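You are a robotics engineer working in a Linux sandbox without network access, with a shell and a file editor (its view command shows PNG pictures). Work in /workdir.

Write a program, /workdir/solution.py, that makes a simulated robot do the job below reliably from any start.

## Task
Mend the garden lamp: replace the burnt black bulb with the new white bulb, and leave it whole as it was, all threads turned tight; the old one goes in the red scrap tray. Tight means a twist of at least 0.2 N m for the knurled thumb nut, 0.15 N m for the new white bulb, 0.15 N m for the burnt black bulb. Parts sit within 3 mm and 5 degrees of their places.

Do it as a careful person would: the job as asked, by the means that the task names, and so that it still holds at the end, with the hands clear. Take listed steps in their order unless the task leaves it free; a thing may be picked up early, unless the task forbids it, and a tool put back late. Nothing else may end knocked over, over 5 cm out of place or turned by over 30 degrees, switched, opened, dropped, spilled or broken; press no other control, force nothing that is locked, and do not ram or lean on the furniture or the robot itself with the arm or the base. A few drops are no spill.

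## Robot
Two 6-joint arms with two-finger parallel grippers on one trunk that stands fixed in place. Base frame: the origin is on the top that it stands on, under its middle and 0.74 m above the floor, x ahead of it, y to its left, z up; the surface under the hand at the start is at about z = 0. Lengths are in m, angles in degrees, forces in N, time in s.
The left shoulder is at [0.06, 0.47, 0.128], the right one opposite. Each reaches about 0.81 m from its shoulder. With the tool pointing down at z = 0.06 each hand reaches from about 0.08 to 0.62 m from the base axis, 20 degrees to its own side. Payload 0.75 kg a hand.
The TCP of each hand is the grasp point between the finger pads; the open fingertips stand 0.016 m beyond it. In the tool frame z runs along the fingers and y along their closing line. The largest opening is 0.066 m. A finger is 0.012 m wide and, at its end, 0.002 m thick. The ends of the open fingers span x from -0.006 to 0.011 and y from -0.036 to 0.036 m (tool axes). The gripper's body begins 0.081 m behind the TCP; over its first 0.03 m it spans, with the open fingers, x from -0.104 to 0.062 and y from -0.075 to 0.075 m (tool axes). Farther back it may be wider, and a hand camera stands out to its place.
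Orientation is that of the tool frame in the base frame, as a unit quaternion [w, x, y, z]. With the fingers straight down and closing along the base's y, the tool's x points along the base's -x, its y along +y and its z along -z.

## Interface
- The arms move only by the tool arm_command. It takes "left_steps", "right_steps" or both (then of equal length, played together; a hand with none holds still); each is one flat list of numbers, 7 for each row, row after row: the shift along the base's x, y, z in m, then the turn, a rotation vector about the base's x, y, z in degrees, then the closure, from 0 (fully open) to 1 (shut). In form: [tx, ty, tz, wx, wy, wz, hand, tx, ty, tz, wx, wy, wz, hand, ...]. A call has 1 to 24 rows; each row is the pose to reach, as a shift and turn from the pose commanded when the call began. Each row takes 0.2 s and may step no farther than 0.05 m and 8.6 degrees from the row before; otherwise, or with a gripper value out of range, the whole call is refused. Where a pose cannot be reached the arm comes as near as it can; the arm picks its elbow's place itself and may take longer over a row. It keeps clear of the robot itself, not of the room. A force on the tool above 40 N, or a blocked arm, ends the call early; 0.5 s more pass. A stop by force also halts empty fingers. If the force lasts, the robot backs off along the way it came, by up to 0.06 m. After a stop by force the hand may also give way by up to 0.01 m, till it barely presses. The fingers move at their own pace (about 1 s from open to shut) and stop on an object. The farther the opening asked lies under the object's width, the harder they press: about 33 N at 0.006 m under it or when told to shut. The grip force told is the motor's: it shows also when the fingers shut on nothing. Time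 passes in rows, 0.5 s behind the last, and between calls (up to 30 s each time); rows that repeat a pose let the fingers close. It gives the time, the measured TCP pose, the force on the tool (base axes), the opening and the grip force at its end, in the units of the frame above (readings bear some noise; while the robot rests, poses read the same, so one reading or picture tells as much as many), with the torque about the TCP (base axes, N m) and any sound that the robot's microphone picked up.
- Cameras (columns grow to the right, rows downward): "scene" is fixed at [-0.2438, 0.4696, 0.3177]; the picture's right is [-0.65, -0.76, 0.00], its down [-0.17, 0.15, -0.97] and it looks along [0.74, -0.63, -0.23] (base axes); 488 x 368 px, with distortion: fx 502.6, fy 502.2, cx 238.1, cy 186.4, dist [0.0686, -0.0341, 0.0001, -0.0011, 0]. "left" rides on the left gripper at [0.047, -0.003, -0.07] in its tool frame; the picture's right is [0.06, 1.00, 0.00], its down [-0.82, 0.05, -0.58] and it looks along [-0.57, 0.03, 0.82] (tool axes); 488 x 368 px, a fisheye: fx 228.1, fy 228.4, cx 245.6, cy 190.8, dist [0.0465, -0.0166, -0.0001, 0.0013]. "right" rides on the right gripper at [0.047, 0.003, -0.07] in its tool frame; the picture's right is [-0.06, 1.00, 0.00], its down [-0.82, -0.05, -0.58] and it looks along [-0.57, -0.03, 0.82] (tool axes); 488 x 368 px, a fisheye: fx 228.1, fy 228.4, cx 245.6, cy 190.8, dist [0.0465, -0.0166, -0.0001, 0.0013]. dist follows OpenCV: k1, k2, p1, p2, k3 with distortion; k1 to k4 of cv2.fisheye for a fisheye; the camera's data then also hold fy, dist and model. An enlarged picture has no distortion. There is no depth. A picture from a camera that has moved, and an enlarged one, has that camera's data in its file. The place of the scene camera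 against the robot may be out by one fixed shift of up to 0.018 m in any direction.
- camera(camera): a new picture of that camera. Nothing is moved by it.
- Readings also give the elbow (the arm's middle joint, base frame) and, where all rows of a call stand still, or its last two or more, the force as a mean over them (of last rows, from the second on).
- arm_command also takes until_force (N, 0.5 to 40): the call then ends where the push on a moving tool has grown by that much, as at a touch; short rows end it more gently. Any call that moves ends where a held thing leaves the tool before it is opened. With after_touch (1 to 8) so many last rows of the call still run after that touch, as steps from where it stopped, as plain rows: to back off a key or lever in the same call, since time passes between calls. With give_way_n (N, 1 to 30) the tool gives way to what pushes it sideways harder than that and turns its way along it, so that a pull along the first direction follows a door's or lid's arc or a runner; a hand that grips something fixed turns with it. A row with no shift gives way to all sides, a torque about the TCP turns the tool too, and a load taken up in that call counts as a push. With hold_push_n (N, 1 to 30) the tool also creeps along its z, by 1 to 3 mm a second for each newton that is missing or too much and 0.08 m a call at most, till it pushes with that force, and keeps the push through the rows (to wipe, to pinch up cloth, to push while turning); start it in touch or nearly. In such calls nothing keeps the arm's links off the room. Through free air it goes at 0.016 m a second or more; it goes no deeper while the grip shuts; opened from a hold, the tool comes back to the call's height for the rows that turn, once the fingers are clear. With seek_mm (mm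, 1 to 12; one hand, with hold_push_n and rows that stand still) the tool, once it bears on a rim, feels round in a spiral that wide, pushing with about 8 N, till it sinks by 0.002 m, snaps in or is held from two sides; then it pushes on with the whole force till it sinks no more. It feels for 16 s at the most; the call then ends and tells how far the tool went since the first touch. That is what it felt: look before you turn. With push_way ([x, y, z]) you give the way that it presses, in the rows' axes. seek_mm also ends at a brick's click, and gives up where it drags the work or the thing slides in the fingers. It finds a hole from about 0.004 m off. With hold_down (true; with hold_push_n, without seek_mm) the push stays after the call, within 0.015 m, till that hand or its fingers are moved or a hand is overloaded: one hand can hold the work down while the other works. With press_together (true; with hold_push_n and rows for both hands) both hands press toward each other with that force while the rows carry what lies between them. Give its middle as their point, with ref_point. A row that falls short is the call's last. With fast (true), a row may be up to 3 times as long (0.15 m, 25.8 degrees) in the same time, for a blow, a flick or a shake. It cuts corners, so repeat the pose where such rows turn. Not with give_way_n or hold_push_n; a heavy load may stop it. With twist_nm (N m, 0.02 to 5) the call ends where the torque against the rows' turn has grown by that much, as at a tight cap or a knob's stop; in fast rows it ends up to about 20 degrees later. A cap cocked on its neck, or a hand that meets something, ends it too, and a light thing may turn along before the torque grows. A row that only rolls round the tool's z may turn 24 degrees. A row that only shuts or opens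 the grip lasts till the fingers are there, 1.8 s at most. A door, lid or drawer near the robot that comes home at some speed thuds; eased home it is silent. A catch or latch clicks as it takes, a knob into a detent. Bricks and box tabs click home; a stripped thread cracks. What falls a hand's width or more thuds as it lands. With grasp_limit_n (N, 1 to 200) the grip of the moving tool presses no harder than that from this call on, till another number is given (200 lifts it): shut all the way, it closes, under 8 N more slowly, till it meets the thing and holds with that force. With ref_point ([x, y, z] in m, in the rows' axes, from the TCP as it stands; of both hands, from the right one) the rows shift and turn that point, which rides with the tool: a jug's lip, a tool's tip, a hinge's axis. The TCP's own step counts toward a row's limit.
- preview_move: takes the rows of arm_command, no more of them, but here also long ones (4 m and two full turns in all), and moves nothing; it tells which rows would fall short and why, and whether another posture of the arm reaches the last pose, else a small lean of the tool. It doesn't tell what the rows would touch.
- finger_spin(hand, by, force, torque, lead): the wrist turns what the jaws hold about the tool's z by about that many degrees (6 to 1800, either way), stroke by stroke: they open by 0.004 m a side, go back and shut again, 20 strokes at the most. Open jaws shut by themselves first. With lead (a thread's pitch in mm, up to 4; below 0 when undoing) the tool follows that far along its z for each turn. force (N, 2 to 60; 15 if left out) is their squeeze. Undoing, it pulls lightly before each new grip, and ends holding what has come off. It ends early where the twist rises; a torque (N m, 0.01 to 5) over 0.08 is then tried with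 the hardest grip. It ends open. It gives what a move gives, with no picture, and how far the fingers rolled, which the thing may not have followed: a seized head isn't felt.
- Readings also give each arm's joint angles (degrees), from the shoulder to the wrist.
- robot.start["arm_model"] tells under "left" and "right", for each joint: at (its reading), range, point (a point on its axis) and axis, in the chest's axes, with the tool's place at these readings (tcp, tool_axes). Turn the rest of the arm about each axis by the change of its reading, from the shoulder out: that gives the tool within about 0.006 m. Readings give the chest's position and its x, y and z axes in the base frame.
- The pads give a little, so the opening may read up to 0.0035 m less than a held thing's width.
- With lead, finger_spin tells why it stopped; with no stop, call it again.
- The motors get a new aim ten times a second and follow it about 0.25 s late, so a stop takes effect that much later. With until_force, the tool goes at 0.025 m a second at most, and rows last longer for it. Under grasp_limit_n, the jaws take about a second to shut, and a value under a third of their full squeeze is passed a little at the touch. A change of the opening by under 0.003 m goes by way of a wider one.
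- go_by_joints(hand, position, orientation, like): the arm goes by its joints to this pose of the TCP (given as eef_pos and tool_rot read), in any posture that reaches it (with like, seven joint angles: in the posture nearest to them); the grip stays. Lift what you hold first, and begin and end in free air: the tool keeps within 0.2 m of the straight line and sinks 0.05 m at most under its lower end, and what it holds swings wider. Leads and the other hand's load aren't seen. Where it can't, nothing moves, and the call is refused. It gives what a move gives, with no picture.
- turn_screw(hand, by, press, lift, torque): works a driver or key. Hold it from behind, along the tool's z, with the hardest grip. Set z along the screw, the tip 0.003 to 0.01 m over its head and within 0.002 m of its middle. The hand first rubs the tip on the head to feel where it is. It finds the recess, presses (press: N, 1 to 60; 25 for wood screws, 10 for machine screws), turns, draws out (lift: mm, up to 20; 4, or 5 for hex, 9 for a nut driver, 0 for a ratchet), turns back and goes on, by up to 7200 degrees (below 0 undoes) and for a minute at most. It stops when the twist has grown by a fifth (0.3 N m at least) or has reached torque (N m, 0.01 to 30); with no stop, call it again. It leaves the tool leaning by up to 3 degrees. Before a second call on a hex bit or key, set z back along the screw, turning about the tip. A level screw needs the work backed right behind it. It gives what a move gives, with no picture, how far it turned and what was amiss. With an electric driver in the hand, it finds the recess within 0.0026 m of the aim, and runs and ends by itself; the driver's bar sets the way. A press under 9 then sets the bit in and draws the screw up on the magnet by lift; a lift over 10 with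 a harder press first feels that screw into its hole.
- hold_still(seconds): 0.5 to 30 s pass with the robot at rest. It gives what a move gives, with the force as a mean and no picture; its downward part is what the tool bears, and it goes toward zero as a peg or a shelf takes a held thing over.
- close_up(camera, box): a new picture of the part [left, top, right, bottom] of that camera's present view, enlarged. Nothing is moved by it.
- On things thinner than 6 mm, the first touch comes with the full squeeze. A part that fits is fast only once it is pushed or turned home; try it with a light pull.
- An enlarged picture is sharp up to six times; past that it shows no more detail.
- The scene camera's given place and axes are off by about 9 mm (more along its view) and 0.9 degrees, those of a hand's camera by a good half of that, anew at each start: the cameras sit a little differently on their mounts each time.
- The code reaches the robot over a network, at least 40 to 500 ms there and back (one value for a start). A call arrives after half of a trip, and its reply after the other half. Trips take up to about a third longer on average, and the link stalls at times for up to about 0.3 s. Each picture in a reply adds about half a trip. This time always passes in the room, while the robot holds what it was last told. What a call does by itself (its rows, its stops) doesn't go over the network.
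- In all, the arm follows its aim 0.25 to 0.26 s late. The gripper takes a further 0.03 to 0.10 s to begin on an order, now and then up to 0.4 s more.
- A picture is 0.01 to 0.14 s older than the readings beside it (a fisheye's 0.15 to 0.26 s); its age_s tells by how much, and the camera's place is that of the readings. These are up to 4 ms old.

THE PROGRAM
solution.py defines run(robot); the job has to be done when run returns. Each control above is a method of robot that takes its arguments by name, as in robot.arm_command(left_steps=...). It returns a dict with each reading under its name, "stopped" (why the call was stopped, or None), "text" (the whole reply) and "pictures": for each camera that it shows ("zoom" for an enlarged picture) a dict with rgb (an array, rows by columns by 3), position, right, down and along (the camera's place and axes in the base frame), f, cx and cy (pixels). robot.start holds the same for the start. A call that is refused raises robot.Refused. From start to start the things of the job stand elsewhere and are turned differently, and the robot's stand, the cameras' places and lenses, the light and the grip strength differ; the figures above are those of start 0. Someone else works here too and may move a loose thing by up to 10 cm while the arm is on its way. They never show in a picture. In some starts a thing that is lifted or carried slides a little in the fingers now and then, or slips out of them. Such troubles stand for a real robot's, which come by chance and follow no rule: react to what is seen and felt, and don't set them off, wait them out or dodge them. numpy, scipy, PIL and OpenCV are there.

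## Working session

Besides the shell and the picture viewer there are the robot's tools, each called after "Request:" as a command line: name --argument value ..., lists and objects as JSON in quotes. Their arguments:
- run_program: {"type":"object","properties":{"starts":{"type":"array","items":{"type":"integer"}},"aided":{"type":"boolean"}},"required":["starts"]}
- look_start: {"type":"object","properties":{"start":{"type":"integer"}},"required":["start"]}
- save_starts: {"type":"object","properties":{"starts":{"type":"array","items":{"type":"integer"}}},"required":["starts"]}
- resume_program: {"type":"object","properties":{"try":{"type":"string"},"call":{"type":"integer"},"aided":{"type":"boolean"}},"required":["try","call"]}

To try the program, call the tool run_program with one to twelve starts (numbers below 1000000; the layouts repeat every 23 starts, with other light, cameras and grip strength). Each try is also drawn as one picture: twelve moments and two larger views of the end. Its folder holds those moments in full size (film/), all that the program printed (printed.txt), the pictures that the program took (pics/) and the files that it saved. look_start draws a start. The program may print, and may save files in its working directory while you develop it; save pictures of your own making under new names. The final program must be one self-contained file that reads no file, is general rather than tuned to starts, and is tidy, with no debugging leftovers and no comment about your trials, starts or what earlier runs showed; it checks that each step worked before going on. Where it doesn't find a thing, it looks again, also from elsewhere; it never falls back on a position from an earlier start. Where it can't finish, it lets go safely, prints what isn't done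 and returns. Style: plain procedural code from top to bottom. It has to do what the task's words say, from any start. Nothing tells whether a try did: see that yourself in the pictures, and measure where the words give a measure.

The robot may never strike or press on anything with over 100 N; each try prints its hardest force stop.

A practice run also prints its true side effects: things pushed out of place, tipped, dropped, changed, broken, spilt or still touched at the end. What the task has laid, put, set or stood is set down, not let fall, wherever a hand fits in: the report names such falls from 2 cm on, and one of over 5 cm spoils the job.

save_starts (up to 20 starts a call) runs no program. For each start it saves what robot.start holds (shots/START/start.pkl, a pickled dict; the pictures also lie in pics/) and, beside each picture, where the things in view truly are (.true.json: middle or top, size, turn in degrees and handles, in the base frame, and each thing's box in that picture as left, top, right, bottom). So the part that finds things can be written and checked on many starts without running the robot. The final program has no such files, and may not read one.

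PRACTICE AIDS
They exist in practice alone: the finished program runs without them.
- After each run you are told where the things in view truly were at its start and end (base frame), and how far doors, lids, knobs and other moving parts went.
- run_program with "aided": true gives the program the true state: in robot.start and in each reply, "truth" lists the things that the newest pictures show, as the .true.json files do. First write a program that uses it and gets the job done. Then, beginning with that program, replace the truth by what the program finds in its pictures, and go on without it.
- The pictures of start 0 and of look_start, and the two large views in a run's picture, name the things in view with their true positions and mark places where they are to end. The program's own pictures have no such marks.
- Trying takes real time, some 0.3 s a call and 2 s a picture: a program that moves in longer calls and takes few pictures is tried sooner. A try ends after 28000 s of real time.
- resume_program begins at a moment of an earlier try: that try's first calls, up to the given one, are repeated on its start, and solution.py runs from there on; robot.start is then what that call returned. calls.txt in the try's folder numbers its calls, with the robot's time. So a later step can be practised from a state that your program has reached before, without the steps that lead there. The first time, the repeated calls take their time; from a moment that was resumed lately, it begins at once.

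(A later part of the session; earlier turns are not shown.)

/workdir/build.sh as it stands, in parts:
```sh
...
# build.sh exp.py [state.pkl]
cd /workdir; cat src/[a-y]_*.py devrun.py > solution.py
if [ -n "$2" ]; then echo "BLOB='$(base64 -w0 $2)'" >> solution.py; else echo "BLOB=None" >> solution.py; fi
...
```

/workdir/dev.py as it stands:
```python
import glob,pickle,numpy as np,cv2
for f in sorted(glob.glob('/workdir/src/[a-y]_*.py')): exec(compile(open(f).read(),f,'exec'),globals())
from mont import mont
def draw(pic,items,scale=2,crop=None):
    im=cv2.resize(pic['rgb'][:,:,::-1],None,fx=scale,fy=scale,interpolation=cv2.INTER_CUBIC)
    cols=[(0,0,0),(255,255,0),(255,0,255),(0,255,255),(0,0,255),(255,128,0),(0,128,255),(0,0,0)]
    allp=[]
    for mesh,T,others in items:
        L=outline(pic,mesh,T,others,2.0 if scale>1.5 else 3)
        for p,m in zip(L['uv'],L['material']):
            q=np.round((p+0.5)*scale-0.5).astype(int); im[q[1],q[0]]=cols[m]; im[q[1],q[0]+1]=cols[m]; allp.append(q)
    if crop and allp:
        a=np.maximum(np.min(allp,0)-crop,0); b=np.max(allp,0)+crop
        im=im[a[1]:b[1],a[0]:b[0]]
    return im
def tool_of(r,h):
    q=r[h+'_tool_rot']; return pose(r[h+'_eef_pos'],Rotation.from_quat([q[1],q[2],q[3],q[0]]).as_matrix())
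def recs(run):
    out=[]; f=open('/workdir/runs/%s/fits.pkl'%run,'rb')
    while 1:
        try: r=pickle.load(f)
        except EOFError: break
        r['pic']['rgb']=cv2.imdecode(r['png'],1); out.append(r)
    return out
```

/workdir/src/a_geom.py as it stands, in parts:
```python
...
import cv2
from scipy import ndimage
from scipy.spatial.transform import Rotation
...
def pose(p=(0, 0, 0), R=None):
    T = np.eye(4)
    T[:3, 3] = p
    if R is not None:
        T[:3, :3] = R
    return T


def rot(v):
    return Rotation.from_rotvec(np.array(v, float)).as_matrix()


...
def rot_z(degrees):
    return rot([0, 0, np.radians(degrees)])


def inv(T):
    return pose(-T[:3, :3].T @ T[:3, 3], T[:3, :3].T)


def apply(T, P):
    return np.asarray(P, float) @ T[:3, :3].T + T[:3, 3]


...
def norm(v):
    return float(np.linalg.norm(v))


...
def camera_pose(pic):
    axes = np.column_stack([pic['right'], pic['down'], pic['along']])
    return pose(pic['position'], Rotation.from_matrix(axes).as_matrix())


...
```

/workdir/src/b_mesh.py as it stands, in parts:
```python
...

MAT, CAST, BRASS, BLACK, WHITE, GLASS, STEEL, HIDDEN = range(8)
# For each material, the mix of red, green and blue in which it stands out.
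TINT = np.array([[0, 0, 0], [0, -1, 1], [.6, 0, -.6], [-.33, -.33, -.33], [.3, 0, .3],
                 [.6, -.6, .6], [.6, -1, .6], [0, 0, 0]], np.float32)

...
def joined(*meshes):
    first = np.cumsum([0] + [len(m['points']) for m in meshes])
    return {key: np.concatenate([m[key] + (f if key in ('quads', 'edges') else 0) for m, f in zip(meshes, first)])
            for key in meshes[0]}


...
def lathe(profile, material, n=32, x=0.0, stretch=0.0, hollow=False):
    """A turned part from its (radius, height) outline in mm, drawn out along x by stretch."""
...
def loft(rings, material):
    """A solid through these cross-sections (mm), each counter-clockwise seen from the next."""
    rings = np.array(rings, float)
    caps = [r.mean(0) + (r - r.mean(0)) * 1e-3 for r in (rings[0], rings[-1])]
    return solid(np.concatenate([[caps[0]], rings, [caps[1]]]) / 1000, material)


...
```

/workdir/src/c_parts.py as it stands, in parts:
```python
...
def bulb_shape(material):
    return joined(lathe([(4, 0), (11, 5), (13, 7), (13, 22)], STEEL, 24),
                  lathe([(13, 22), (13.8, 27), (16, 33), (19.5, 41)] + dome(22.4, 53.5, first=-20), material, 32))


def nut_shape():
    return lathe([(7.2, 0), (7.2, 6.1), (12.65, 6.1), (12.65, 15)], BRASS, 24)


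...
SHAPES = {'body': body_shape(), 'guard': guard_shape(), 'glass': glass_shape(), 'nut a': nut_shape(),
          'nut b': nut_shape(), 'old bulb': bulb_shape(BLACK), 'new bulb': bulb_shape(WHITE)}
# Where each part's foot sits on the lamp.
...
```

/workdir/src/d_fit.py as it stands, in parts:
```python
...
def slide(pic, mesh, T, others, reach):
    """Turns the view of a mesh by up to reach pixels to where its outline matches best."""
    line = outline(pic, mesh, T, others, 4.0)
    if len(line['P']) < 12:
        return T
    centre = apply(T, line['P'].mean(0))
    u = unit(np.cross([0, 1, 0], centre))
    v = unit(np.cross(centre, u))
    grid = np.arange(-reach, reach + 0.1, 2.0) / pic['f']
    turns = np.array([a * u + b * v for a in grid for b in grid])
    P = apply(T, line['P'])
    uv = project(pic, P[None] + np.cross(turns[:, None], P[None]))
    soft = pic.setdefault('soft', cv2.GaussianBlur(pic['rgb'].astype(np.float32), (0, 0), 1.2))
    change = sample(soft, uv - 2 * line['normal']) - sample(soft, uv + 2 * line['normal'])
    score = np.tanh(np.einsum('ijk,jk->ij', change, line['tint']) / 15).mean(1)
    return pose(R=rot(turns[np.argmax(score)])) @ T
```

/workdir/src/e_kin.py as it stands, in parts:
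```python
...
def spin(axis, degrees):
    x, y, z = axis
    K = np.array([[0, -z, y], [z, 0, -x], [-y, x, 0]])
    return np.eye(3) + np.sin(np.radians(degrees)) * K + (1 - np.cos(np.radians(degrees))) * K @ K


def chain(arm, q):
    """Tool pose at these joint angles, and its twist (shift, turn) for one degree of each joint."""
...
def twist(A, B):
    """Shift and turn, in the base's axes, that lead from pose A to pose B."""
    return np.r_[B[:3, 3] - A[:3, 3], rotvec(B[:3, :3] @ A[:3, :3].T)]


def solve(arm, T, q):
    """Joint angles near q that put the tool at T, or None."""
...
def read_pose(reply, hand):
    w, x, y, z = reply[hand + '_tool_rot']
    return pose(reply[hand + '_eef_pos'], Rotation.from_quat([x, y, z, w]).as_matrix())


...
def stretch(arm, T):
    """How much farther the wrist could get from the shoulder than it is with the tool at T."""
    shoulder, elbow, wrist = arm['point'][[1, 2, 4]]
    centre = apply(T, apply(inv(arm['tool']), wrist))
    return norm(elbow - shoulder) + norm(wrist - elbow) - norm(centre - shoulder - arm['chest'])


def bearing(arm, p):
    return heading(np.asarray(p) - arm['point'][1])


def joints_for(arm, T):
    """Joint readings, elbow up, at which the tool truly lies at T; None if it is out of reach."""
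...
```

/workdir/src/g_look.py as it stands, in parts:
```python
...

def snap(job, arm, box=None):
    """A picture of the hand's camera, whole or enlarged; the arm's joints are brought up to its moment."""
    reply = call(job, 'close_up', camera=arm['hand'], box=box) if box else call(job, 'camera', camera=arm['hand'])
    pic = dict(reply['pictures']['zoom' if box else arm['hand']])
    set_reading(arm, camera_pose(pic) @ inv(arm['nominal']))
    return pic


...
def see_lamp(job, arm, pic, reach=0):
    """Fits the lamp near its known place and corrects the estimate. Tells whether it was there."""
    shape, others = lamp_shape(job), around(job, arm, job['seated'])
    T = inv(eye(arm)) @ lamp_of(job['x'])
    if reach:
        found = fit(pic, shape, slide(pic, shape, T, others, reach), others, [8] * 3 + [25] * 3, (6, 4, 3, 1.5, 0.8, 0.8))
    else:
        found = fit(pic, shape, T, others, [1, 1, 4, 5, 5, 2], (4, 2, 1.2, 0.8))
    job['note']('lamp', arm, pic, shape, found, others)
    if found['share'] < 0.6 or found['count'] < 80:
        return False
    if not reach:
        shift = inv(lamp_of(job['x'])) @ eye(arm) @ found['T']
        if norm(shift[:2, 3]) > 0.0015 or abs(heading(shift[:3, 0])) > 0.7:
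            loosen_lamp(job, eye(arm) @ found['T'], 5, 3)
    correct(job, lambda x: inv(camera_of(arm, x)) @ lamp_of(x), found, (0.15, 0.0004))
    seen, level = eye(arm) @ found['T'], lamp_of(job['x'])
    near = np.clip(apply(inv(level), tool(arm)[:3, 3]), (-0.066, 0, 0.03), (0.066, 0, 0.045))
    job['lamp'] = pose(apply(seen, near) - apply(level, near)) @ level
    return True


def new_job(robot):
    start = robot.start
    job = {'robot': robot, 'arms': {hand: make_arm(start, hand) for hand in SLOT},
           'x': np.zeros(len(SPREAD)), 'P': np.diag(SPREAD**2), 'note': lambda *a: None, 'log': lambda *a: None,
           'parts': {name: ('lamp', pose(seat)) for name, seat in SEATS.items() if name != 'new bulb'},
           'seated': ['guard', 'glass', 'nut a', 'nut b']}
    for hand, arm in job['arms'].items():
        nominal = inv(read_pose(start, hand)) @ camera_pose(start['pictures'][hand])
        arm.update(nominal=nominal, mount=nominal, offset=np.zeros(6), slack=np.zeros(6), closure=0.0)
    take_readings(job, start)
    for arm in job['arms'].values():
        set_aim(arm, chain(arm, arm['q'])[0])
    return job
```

View /workdir/v/a.png

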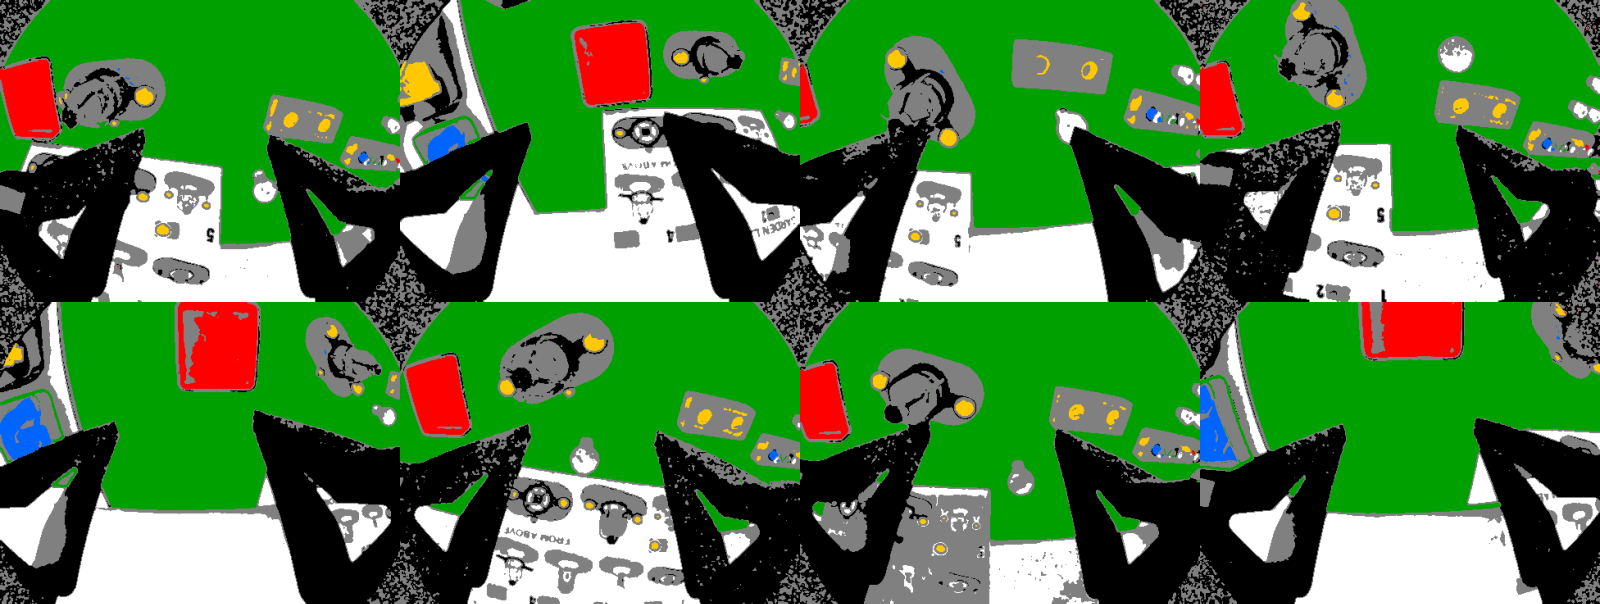

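```bash
cd /workdir && python3 - <<'E'
s=open('src/b_mesh.py').read()
s=s.replace("MAT, CAST, BRASS, BLACK, WHITE, GLASS, STEEL, HIDDEN = range(8)","MAT, CAST, BRASS, BLACK, WHITE, GLASS, STEEL, RED, HIDDEN = range(9)")
s=s.replace("[.6, -1, .6], [0, 0, 0]], np.float32)","[.6, -1, .6], [.6, -.6, 0], [0, 0, 0]], np.float32)")
open('src/b_mesh.py','w').write(s)
s=open('src/c_parts.py').read()
s=s.replace("""    return lathe([(7.2, 0), (7.2, 6.1), (12.65, 6.1), (12.65, 15)], BRASS, 24)
""","""    return joined(lathe([(7.2, 0), (7.2, 6.1), (12.65, 6.1), (12.65, 15)], BRASS, 24), lathe([(3, 15), (3, 15.1)], BLACK, 12))


def tray_shape():
    def ring(x, y, z):
        corners = [(a * (x - 10), b * (y - 10), 90 * k) for k, (a, b) in enumerate([(1, 1), (-1, 1), (-1, -1), (1, -1)])]
        return [(cx + 10 * np.cos(t), cy + 10 * np.sin(t), z) for cx, cy, first in corners for t in np.radians(first + np.arange(0, 91, 30))]
    return loft([ring(61, 71, 0), ring(65, 75, 30)], RED)
""")
s=s.replace("'new bulb': bulb_shape(WHITE)}","'new bulb': bulb_shape(WHITE), 'tray': tray_shape()}")
open('src/c_parts.py','w').write(s)
s=open('src/d_fit.py').read()
s=s.replace('''    """Turns the view of a mesh by up to reach pixels to where its outline matches best."""''','''    """Turns the view of a mesh by up to reach pixels to where its outline matches best. Gives that match and the pose."""''')
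s=s.replace("""    if len(line['P']) < 12:
        return T
    centre""","""    if len(line['P']) < 12:
        return 0.0, T
    centre""")
s=s.replace("    return pose(R=rot(turns[np.argmax(score)])) @ T\n",'''    return score.max(), pose(R=rot(turns[np.argmax(score)])) @ T


def colours(pic):
    """For each material the pixels that have its colour, judged against the green of the mat."""
    r, g, b = np.moveaxis(cv2.GaussianBlur(pic['rgb'].astype(np.float32), (0, 0), 1.0) + 1, -1, 0)
    green = (g > 1.07 * r) & (g > 1.12 * b) & (g > 50)
    red, blue, light = [v / (np.median(v[green]) if green.sum() > 500 else usual)
                        for v, usual in ((r / g, 0.85), (b / g, 0.81), (g, 125))]
    mat = (abs(red - 1) < 0.07) & (abs(blue - 1) < 0.07) & (light > 0.4)
    cast = (blue > 1.18) & (blue > 1.1 * red) & (light > 0.35) & (light < 1.3)
    grey = (red > 1.08) & (red < 1.5) & (blue > 1.05) & ~cast
    return {MAT: mat, CAST: cast, BRASS: (red > 1.35) & (red < 2.1) & (blue < 0.75) & (light > 0.4),
            RED: (red > 1.9) & (blue > 0.85), WHITE: grey & (light > 1.05),
            BLACK: (light < 0.35) | grey & (light < 0.8), GLASS: ~mat & (blue > 1) & (light > 0.8)}
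''')
open('src/d_fit.py','w').write(s)
for f in ('dev.py','devrun.py'):
    s=open(f).read().replace("(0,128,255),(0,0,0)]","(0,128,255),(0,255,0),(0,0,0)]"); open(f,'w').write(s)
E
cat > src/f_move.py <<'E'


# ---------------------------------------------------------------- moving

PLAY = np.array([0.1, 0.75, 0.33, 0.15, 0.22, 0.17])     # degrees that each joint lags behind its command
UNLOADED = np.array([True, False, False, True, False, True])     # joints that bear next to no weight
FULL_GAP = 0.066


class Trouble(Exception):
    """A step that could not be done."""


def tool(arm):
    return chain(arm, arm['q'] + arm['offset'])[0]


def set_reading(arm, T):
    q = solve(arm, T, arm['q'])
    if q is not None:
        arm['q'] = q


def set_aim(arm, T):
    """Notes the pose that the arm is commanded to, and the joint angles for it."""
    q = solve(arm, T, arm['q'])
    arm['aim'], arm['command'] = T, arm['q'].copy() if q is None else q


def take_readings(job, reply):
    for hand, arm in job['arms'].items():
        if hand + '_eef_pos' in reply:
            arm['q'] = np.array(reply[hand + '_joint angles'])[arm['joints']]
            set_reading(arm, read_pose(reply, hand))
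            arm.update(gap=reply[hand + '_finger_gap'], squeeze=reply[hand + '_grasp_force'],
                       torque=np.array(reply[hand + '_torque']))


def call(job, name, **arguments):
    """Runs one control of the robot and takes in its readings."""
    reply = getattr(job['robot'], name)(**arguments)
    take_readings(job, reply)
    return reply


def play_rows(job, arm, rows, **options):
    """Plays rows and keeps track of the commanded pose. Tells whether all of them ran."""
    reply = call(job, 'arm_command', **{arm['hand'] + '_steps': [float(v) for row in rows for v in row]}, **options)
    last, read = np.array(rows[-1], float), chain(arm, arm['q'])[0]
    aim = pose(arm['aim'][:3, 3] + last[:3], rot(np.radians(last[3:6])) @ arm['aim'][:3, :3])
    short = twist(read, aim)
    if reply['stopped'] or norm(short[:3]) > 0.04 or norm(short[3:]) > 0.15:
        set_aim(arm, read)
        arm['slack'] = np.zeros(6)
        return False
    set_aim(arm, aim)
    return True


def jump(job, arm, q):
    """Goes through free air by the joints; after that the commanded pose is known exactly."""
    T, before, like = chain(arm, q)[0], arm['q'].copy(), np.zeros(7)
    like[arm['joints']] = q
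    x, y, z, w = Rotation.from_matrix(T[:3, :3]).as_quat()
    call(job, 'go_by_joints', hand=arm['hand'], position=T[:3, 3].tolist(), orientation=[w, x, y, z], like=like.tolist())
    set_aim(arm, T)
    arm['slack'] = np.sign(arm['q'] - before) * PLAY


def follow(job, arm, path, **options):
    """Plays a path of joint angles, leading each joint by its play. Tells whether it ran to the end."""
    for first in range(0, len(path), 21):
        before = anchor = arm['q'].copy()
        lead = np.where(UNLOADED, np.clip(arm['command'] - before, -2.5 * PLAY, 2.5 * PLAY), arm['slack'])
        sag, last, rows = arm['command'] - before - lead, arm['aim'], []
        for q in path[first:first + 21]:
            way, moving = np.sign(q - anchor), np.abs(q - anchor) > 0.03
            lead, anchor = np.where(moving, way * np.maximum(PLAY, way * lead), lead), np.where(moving, q, anchor)
            aim = chain(arm, q + lead + sag)[0]
            step = twist(last, aim)
            parts = int(max(norm(step[:3]) / 0.049, norm(step[3:]) / np.radians(8.5))) + 1
            for k in range(1, parts + 1):
                row = twist(arm['aim'], pose(last[:3, 3] + step[:3] * k / parts, rot(step[3:] * k / parts) @ last[:3, :3]))
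                rows.append([*row[:3], *np.degrees(row[3:]), arm['closure']])
            last = aim
        if not play_rows(job, arm, rows[:24], **options):
            return False
        job['log'](arm, before, q)
        went = (arm['q'] - before) * np.sign(lead) > 0.08
        arm['slack'] = np.where(went, np.sign(lead) * PLAY, np.clip(q + lead - arm['q'], -2 * PLAY, 2 * PLAY))
    return True


def straight_path(arm, start, T, pace):
    """Joint angles, one set a row, that take the tool from the joints start along a straight line to T."""
    here, goal = chain(arm, start + arm['offset'])[0], joints_for(arm, T)
    if goal is None:
        raise Trouble('a pose is out of the reach of the %s arm' % arm['hand'])
    turn = max(abs(goal[5] - start[5]), np.degrees(norm(twist(here, T)[3:])))
    count = int(1.25 * max(norm(T[:3, 3] - here[:3, 3]) / pace, turn / 7.5)) + 1
    path = []
    for s in np.arange(1, count + 1) / count:
        s -= 0.25 * np.sin(2 * np.pi * s) / (2 * np.pi)
        q = start + s * (goal - start)
        between = chain(arm, q + arm['offset'])[0]
        between[:3, 3] = here[:3, 3] + s * (T[:3, 3] - here[:3, 3])
        straight = solve(arm, between, q + arm['offset']) if stretch(arm, between) > 0.002 else None
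        path.append(q if straight is None else straight - arm['offset'])
    return path


def move(job, arm, T, pace=0.03):
    if not follow(job, arm, straight_path(arm, arm['q'], T, pace)):
        raise Trouble('the %s arm was stopped on its way' % arm['hand'])


def lower(job, arm, T, point, stride=0.003, across=None, steer=True):
    """Sinks step by step until a point that rides with the tool is as low as the pose T would put it.

    The joints that carry the arm never turn back on the way, which keeps them from sticking and jumping.
    With across, it goes on trimming until the point is that near its place. False if the way is blocked."""
    behind, trims, point = 0.0, 0, np.array(point, float)
    weight = 1 / np.array([0.0003, 0.0003, 0.0006, np.radians(1.2), np.radians(1.2), np.radians(0.4)])
    while True:
        here, J = chain(arm, arm['q'] + arm['offset'])
        J[:3] += np.cross(J[3:].T, here[:3, :3] @ point).T
        error = np.r_[apply(T, point) - apply(here, point), twist(here, T)[3:]]
        job['trace'](arm, error)
        if error[2] > -0.0007:
            trims += 1
            if across is None or norm(error[:2]) < across or trims > 5 or error[2] > 0.0015:
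                return True
        error[2] = -np.clip(-error[2], 0, max(stride, -0.4 * error[2] if steer else 0))
        if not steer:
            error[[0, 1, 3, 4, 5]] = 0
        down = np.linalg.lstsq(J, [0, 0, -0.001, 0, 0, 0], rcond=None)[0]
        way = np.where(UNLOADED, 0, np.sign(np.where(np.abs(down) > 0.02, down, arm['slack'])))
        A = np.vstack([J * weight[:, None], np.diag([1, 0.3, 0.3, 1, 0.3, 0.3])])
        step = lsq_linear(A, np.r_[error * weight, np.zeros(6)], (np.where(way > 0, 0, -9.0), np.where(way < 0, 0, 9.0))).x
        step[UNLOADED & (np.abs(step) < [0.035, 0, 0, 0.3, 0, 0.3])] = 0
        count = 2 + int(-error[2] / 0.004)
        if not follow(job, arm, [arm['q'] + step * k / count for k in range(1, count + 1)]):
            return False
        sunk = apply(here, point)[2] - apply(tool(arm), point)[2]
        behind = max(0.0, 0.8 * behind - (J @ step)[2] - sunk)
        if behind > 0.0027 - 0.12 * error[2]:
            return False


def closure_for(gap):
    return float(np.clip(1 - gap / FULL_GAP, 0, 1))


def roll_rows(arm, plan):
    """Rows that only roll the wrist and work the grip, from pairs of the last joint's angle and a closure."""
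    rows, now = [], arm['command'][5]
    for angle, closure in plan:
        parts = int(abs(angle - now) / 23.8) + 1
        for k in range(1, parts + 1):
            rows.append([0, 0, 0, *(arm['aim'][:3, 2] * (now + (angle - now) * k / parts - arm['command'][5])), closure])
        now, arm['closure'] = angle, closure
    return rows


def set_gap(job, arm, gap):
    """Asks the fingers for this opening; on a wider thing they press the harder the narrower it is."""
    if abs(closure_for(gap) - arm['closure']) > 0.001:
        play_rows(job, arm, roll_rows(arm, [(arm['command'][5], closure_for(gap))]))
E
sed -i 's/^from scipy import ndimage/from scipy import ndimage\nfrom scipy.optimize import lsq_linear/' src/a_geom.py
python3 - <<'E'
s=open('/workdir/src/e_kin.py').read()
s+='''

def raised(T, height):
    return pose((0, 0, height)) @ T


def reachable(arm, T, most=35):
    """The pose T, leaned outward about the TCP as far as it takes to be within reach; None if that is too far."""
    axis = rot_z(bearing(arm, T[:3, 3]))[:, 1]
    for lean in np.arange(0, most + 1, 1.0):
        leaned = pose(T[:3, 3], spin(axis, -lean) @ T[:3, :3])
        if stretch(arm, leaned) > 0.006:
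            return leaned if joints_for(arm, leaned) is not None else None
    return None
'''
open('/workdir/src/e_kin.py','w').write(s)
s=open('/workdir/src/g_look.py').read()
a=s.index('def snap'); b=s.index('def eye')
s=s[:a]+'''def snap(job, arm):
    """A picture of the hand's camera; the arm's joints are brought up to its moment."""
    pic = dict(call(job, 'camera', camera=arm['hand'])['pictures'][arm['hand']])
    set_reading(arm, camera_pose(pic) @ inv(arm['nominal']))
    return pic


'''+s[b:]
s=s.replace("slide(pic, shape, T, others, reach), others, [8]","slide(pic, shape, T, others, reach)[1], others, [8]")
s=s[:s.index('def new_job')].rstrip()+'\n'
open('/workdir/src/g_look.py','w').write(s)
E
tail -45 src/g_look.py
```

```text
def around(job, arm, leave_out):
    """Everything known but these parts, in the frame of the hand's camera."""
    view = inv(eye(arm))
    meshes = [moved(inv(arm['mount']), finger_shape(arm['gap']))]
    return meshes + [moved(view @ place_of(job, name), shape_of(job, name)) for name in job['parts'] if name not in leave_out]


def see_fingers(job, arm, pic):
    """Finds how the camera sits on the hand from the outline of the fingers."""
    fingers = finger_shape(arm['gap'])
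    T = inv(arm['mount'])
    tries = [fit(pic, fingers, T @ pose((0, 0, dz)), [], [0.3] * 3 + [5] * 3, (12, 8, 5, 3, 1.5, 0.8), T) for dz in (0, -0.006, 0.006)]
    found = max(tries, key=lambda f: f['share'])
    if found['share'] > 0.6:
        correct(job, lambda x: inv(mount_of(arm, x)), found, (0.05, 0.0001))
    return found['share'] > 0.6


def lamp_shape(job):
    """The body with the parts that are known to sit in their seats."""
    return joined(SHAPES['body'], *[moved(job['parts'][name][1], shape_of(job, name)) for name in job['seated']])


def see_lamp(job, arm, pic, reach=0):
    """Fits the lamp near its known place and corrects the estimate. Tells whether it was there."""
    shape, others = lamp_shape(job), around(job, arm, job['seated'])
    T = inv(eye(arm)) @ lamp_of(job['x'])
    if reach:
        found = fit(pic, shape, slide(pic, shape, T, others, reach)[1], others, [8] * 3 + [25] * 3, (6, 4, 3, 1.5, 0.8, 0.8))
    else:
        found = fit(pic, shape, T, others, [1, 1, 4, 5, 5, 2], (4, 2, 1.2, 0.8))
    job['note']('lamp', arm, pic, shape, found, others)
    if found['share'] < 0.6 or found['count'] < 80:
        return False
    if not reach:
        shift = inv(lamp_of(job['x'])) @ eye(arm) @ found['T']
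        if norm(shift[:2, 3]) > 0.0015 or abs(heading(shift[:3, 0])) > 0.7:
            loosen_lamp(job, eye(arm) @ found['T'], 5, 3)
    correct(job, lambda x: inv(camera_of(arm, x)) @ lamp_of(x), found, (0.15, 0.0004))
    seen, level = eye(arm) @ found['T'], lamp_of(job['x'])
    near = np.clip(apply(inv(level), tool(arm)[:3, 3]), (-0.066, 0, 0.03), (0.066, 0, 0.045))
    job['lamp'] = pose(apply(seen, near) - apply(level, near)) @ level
    return True
```

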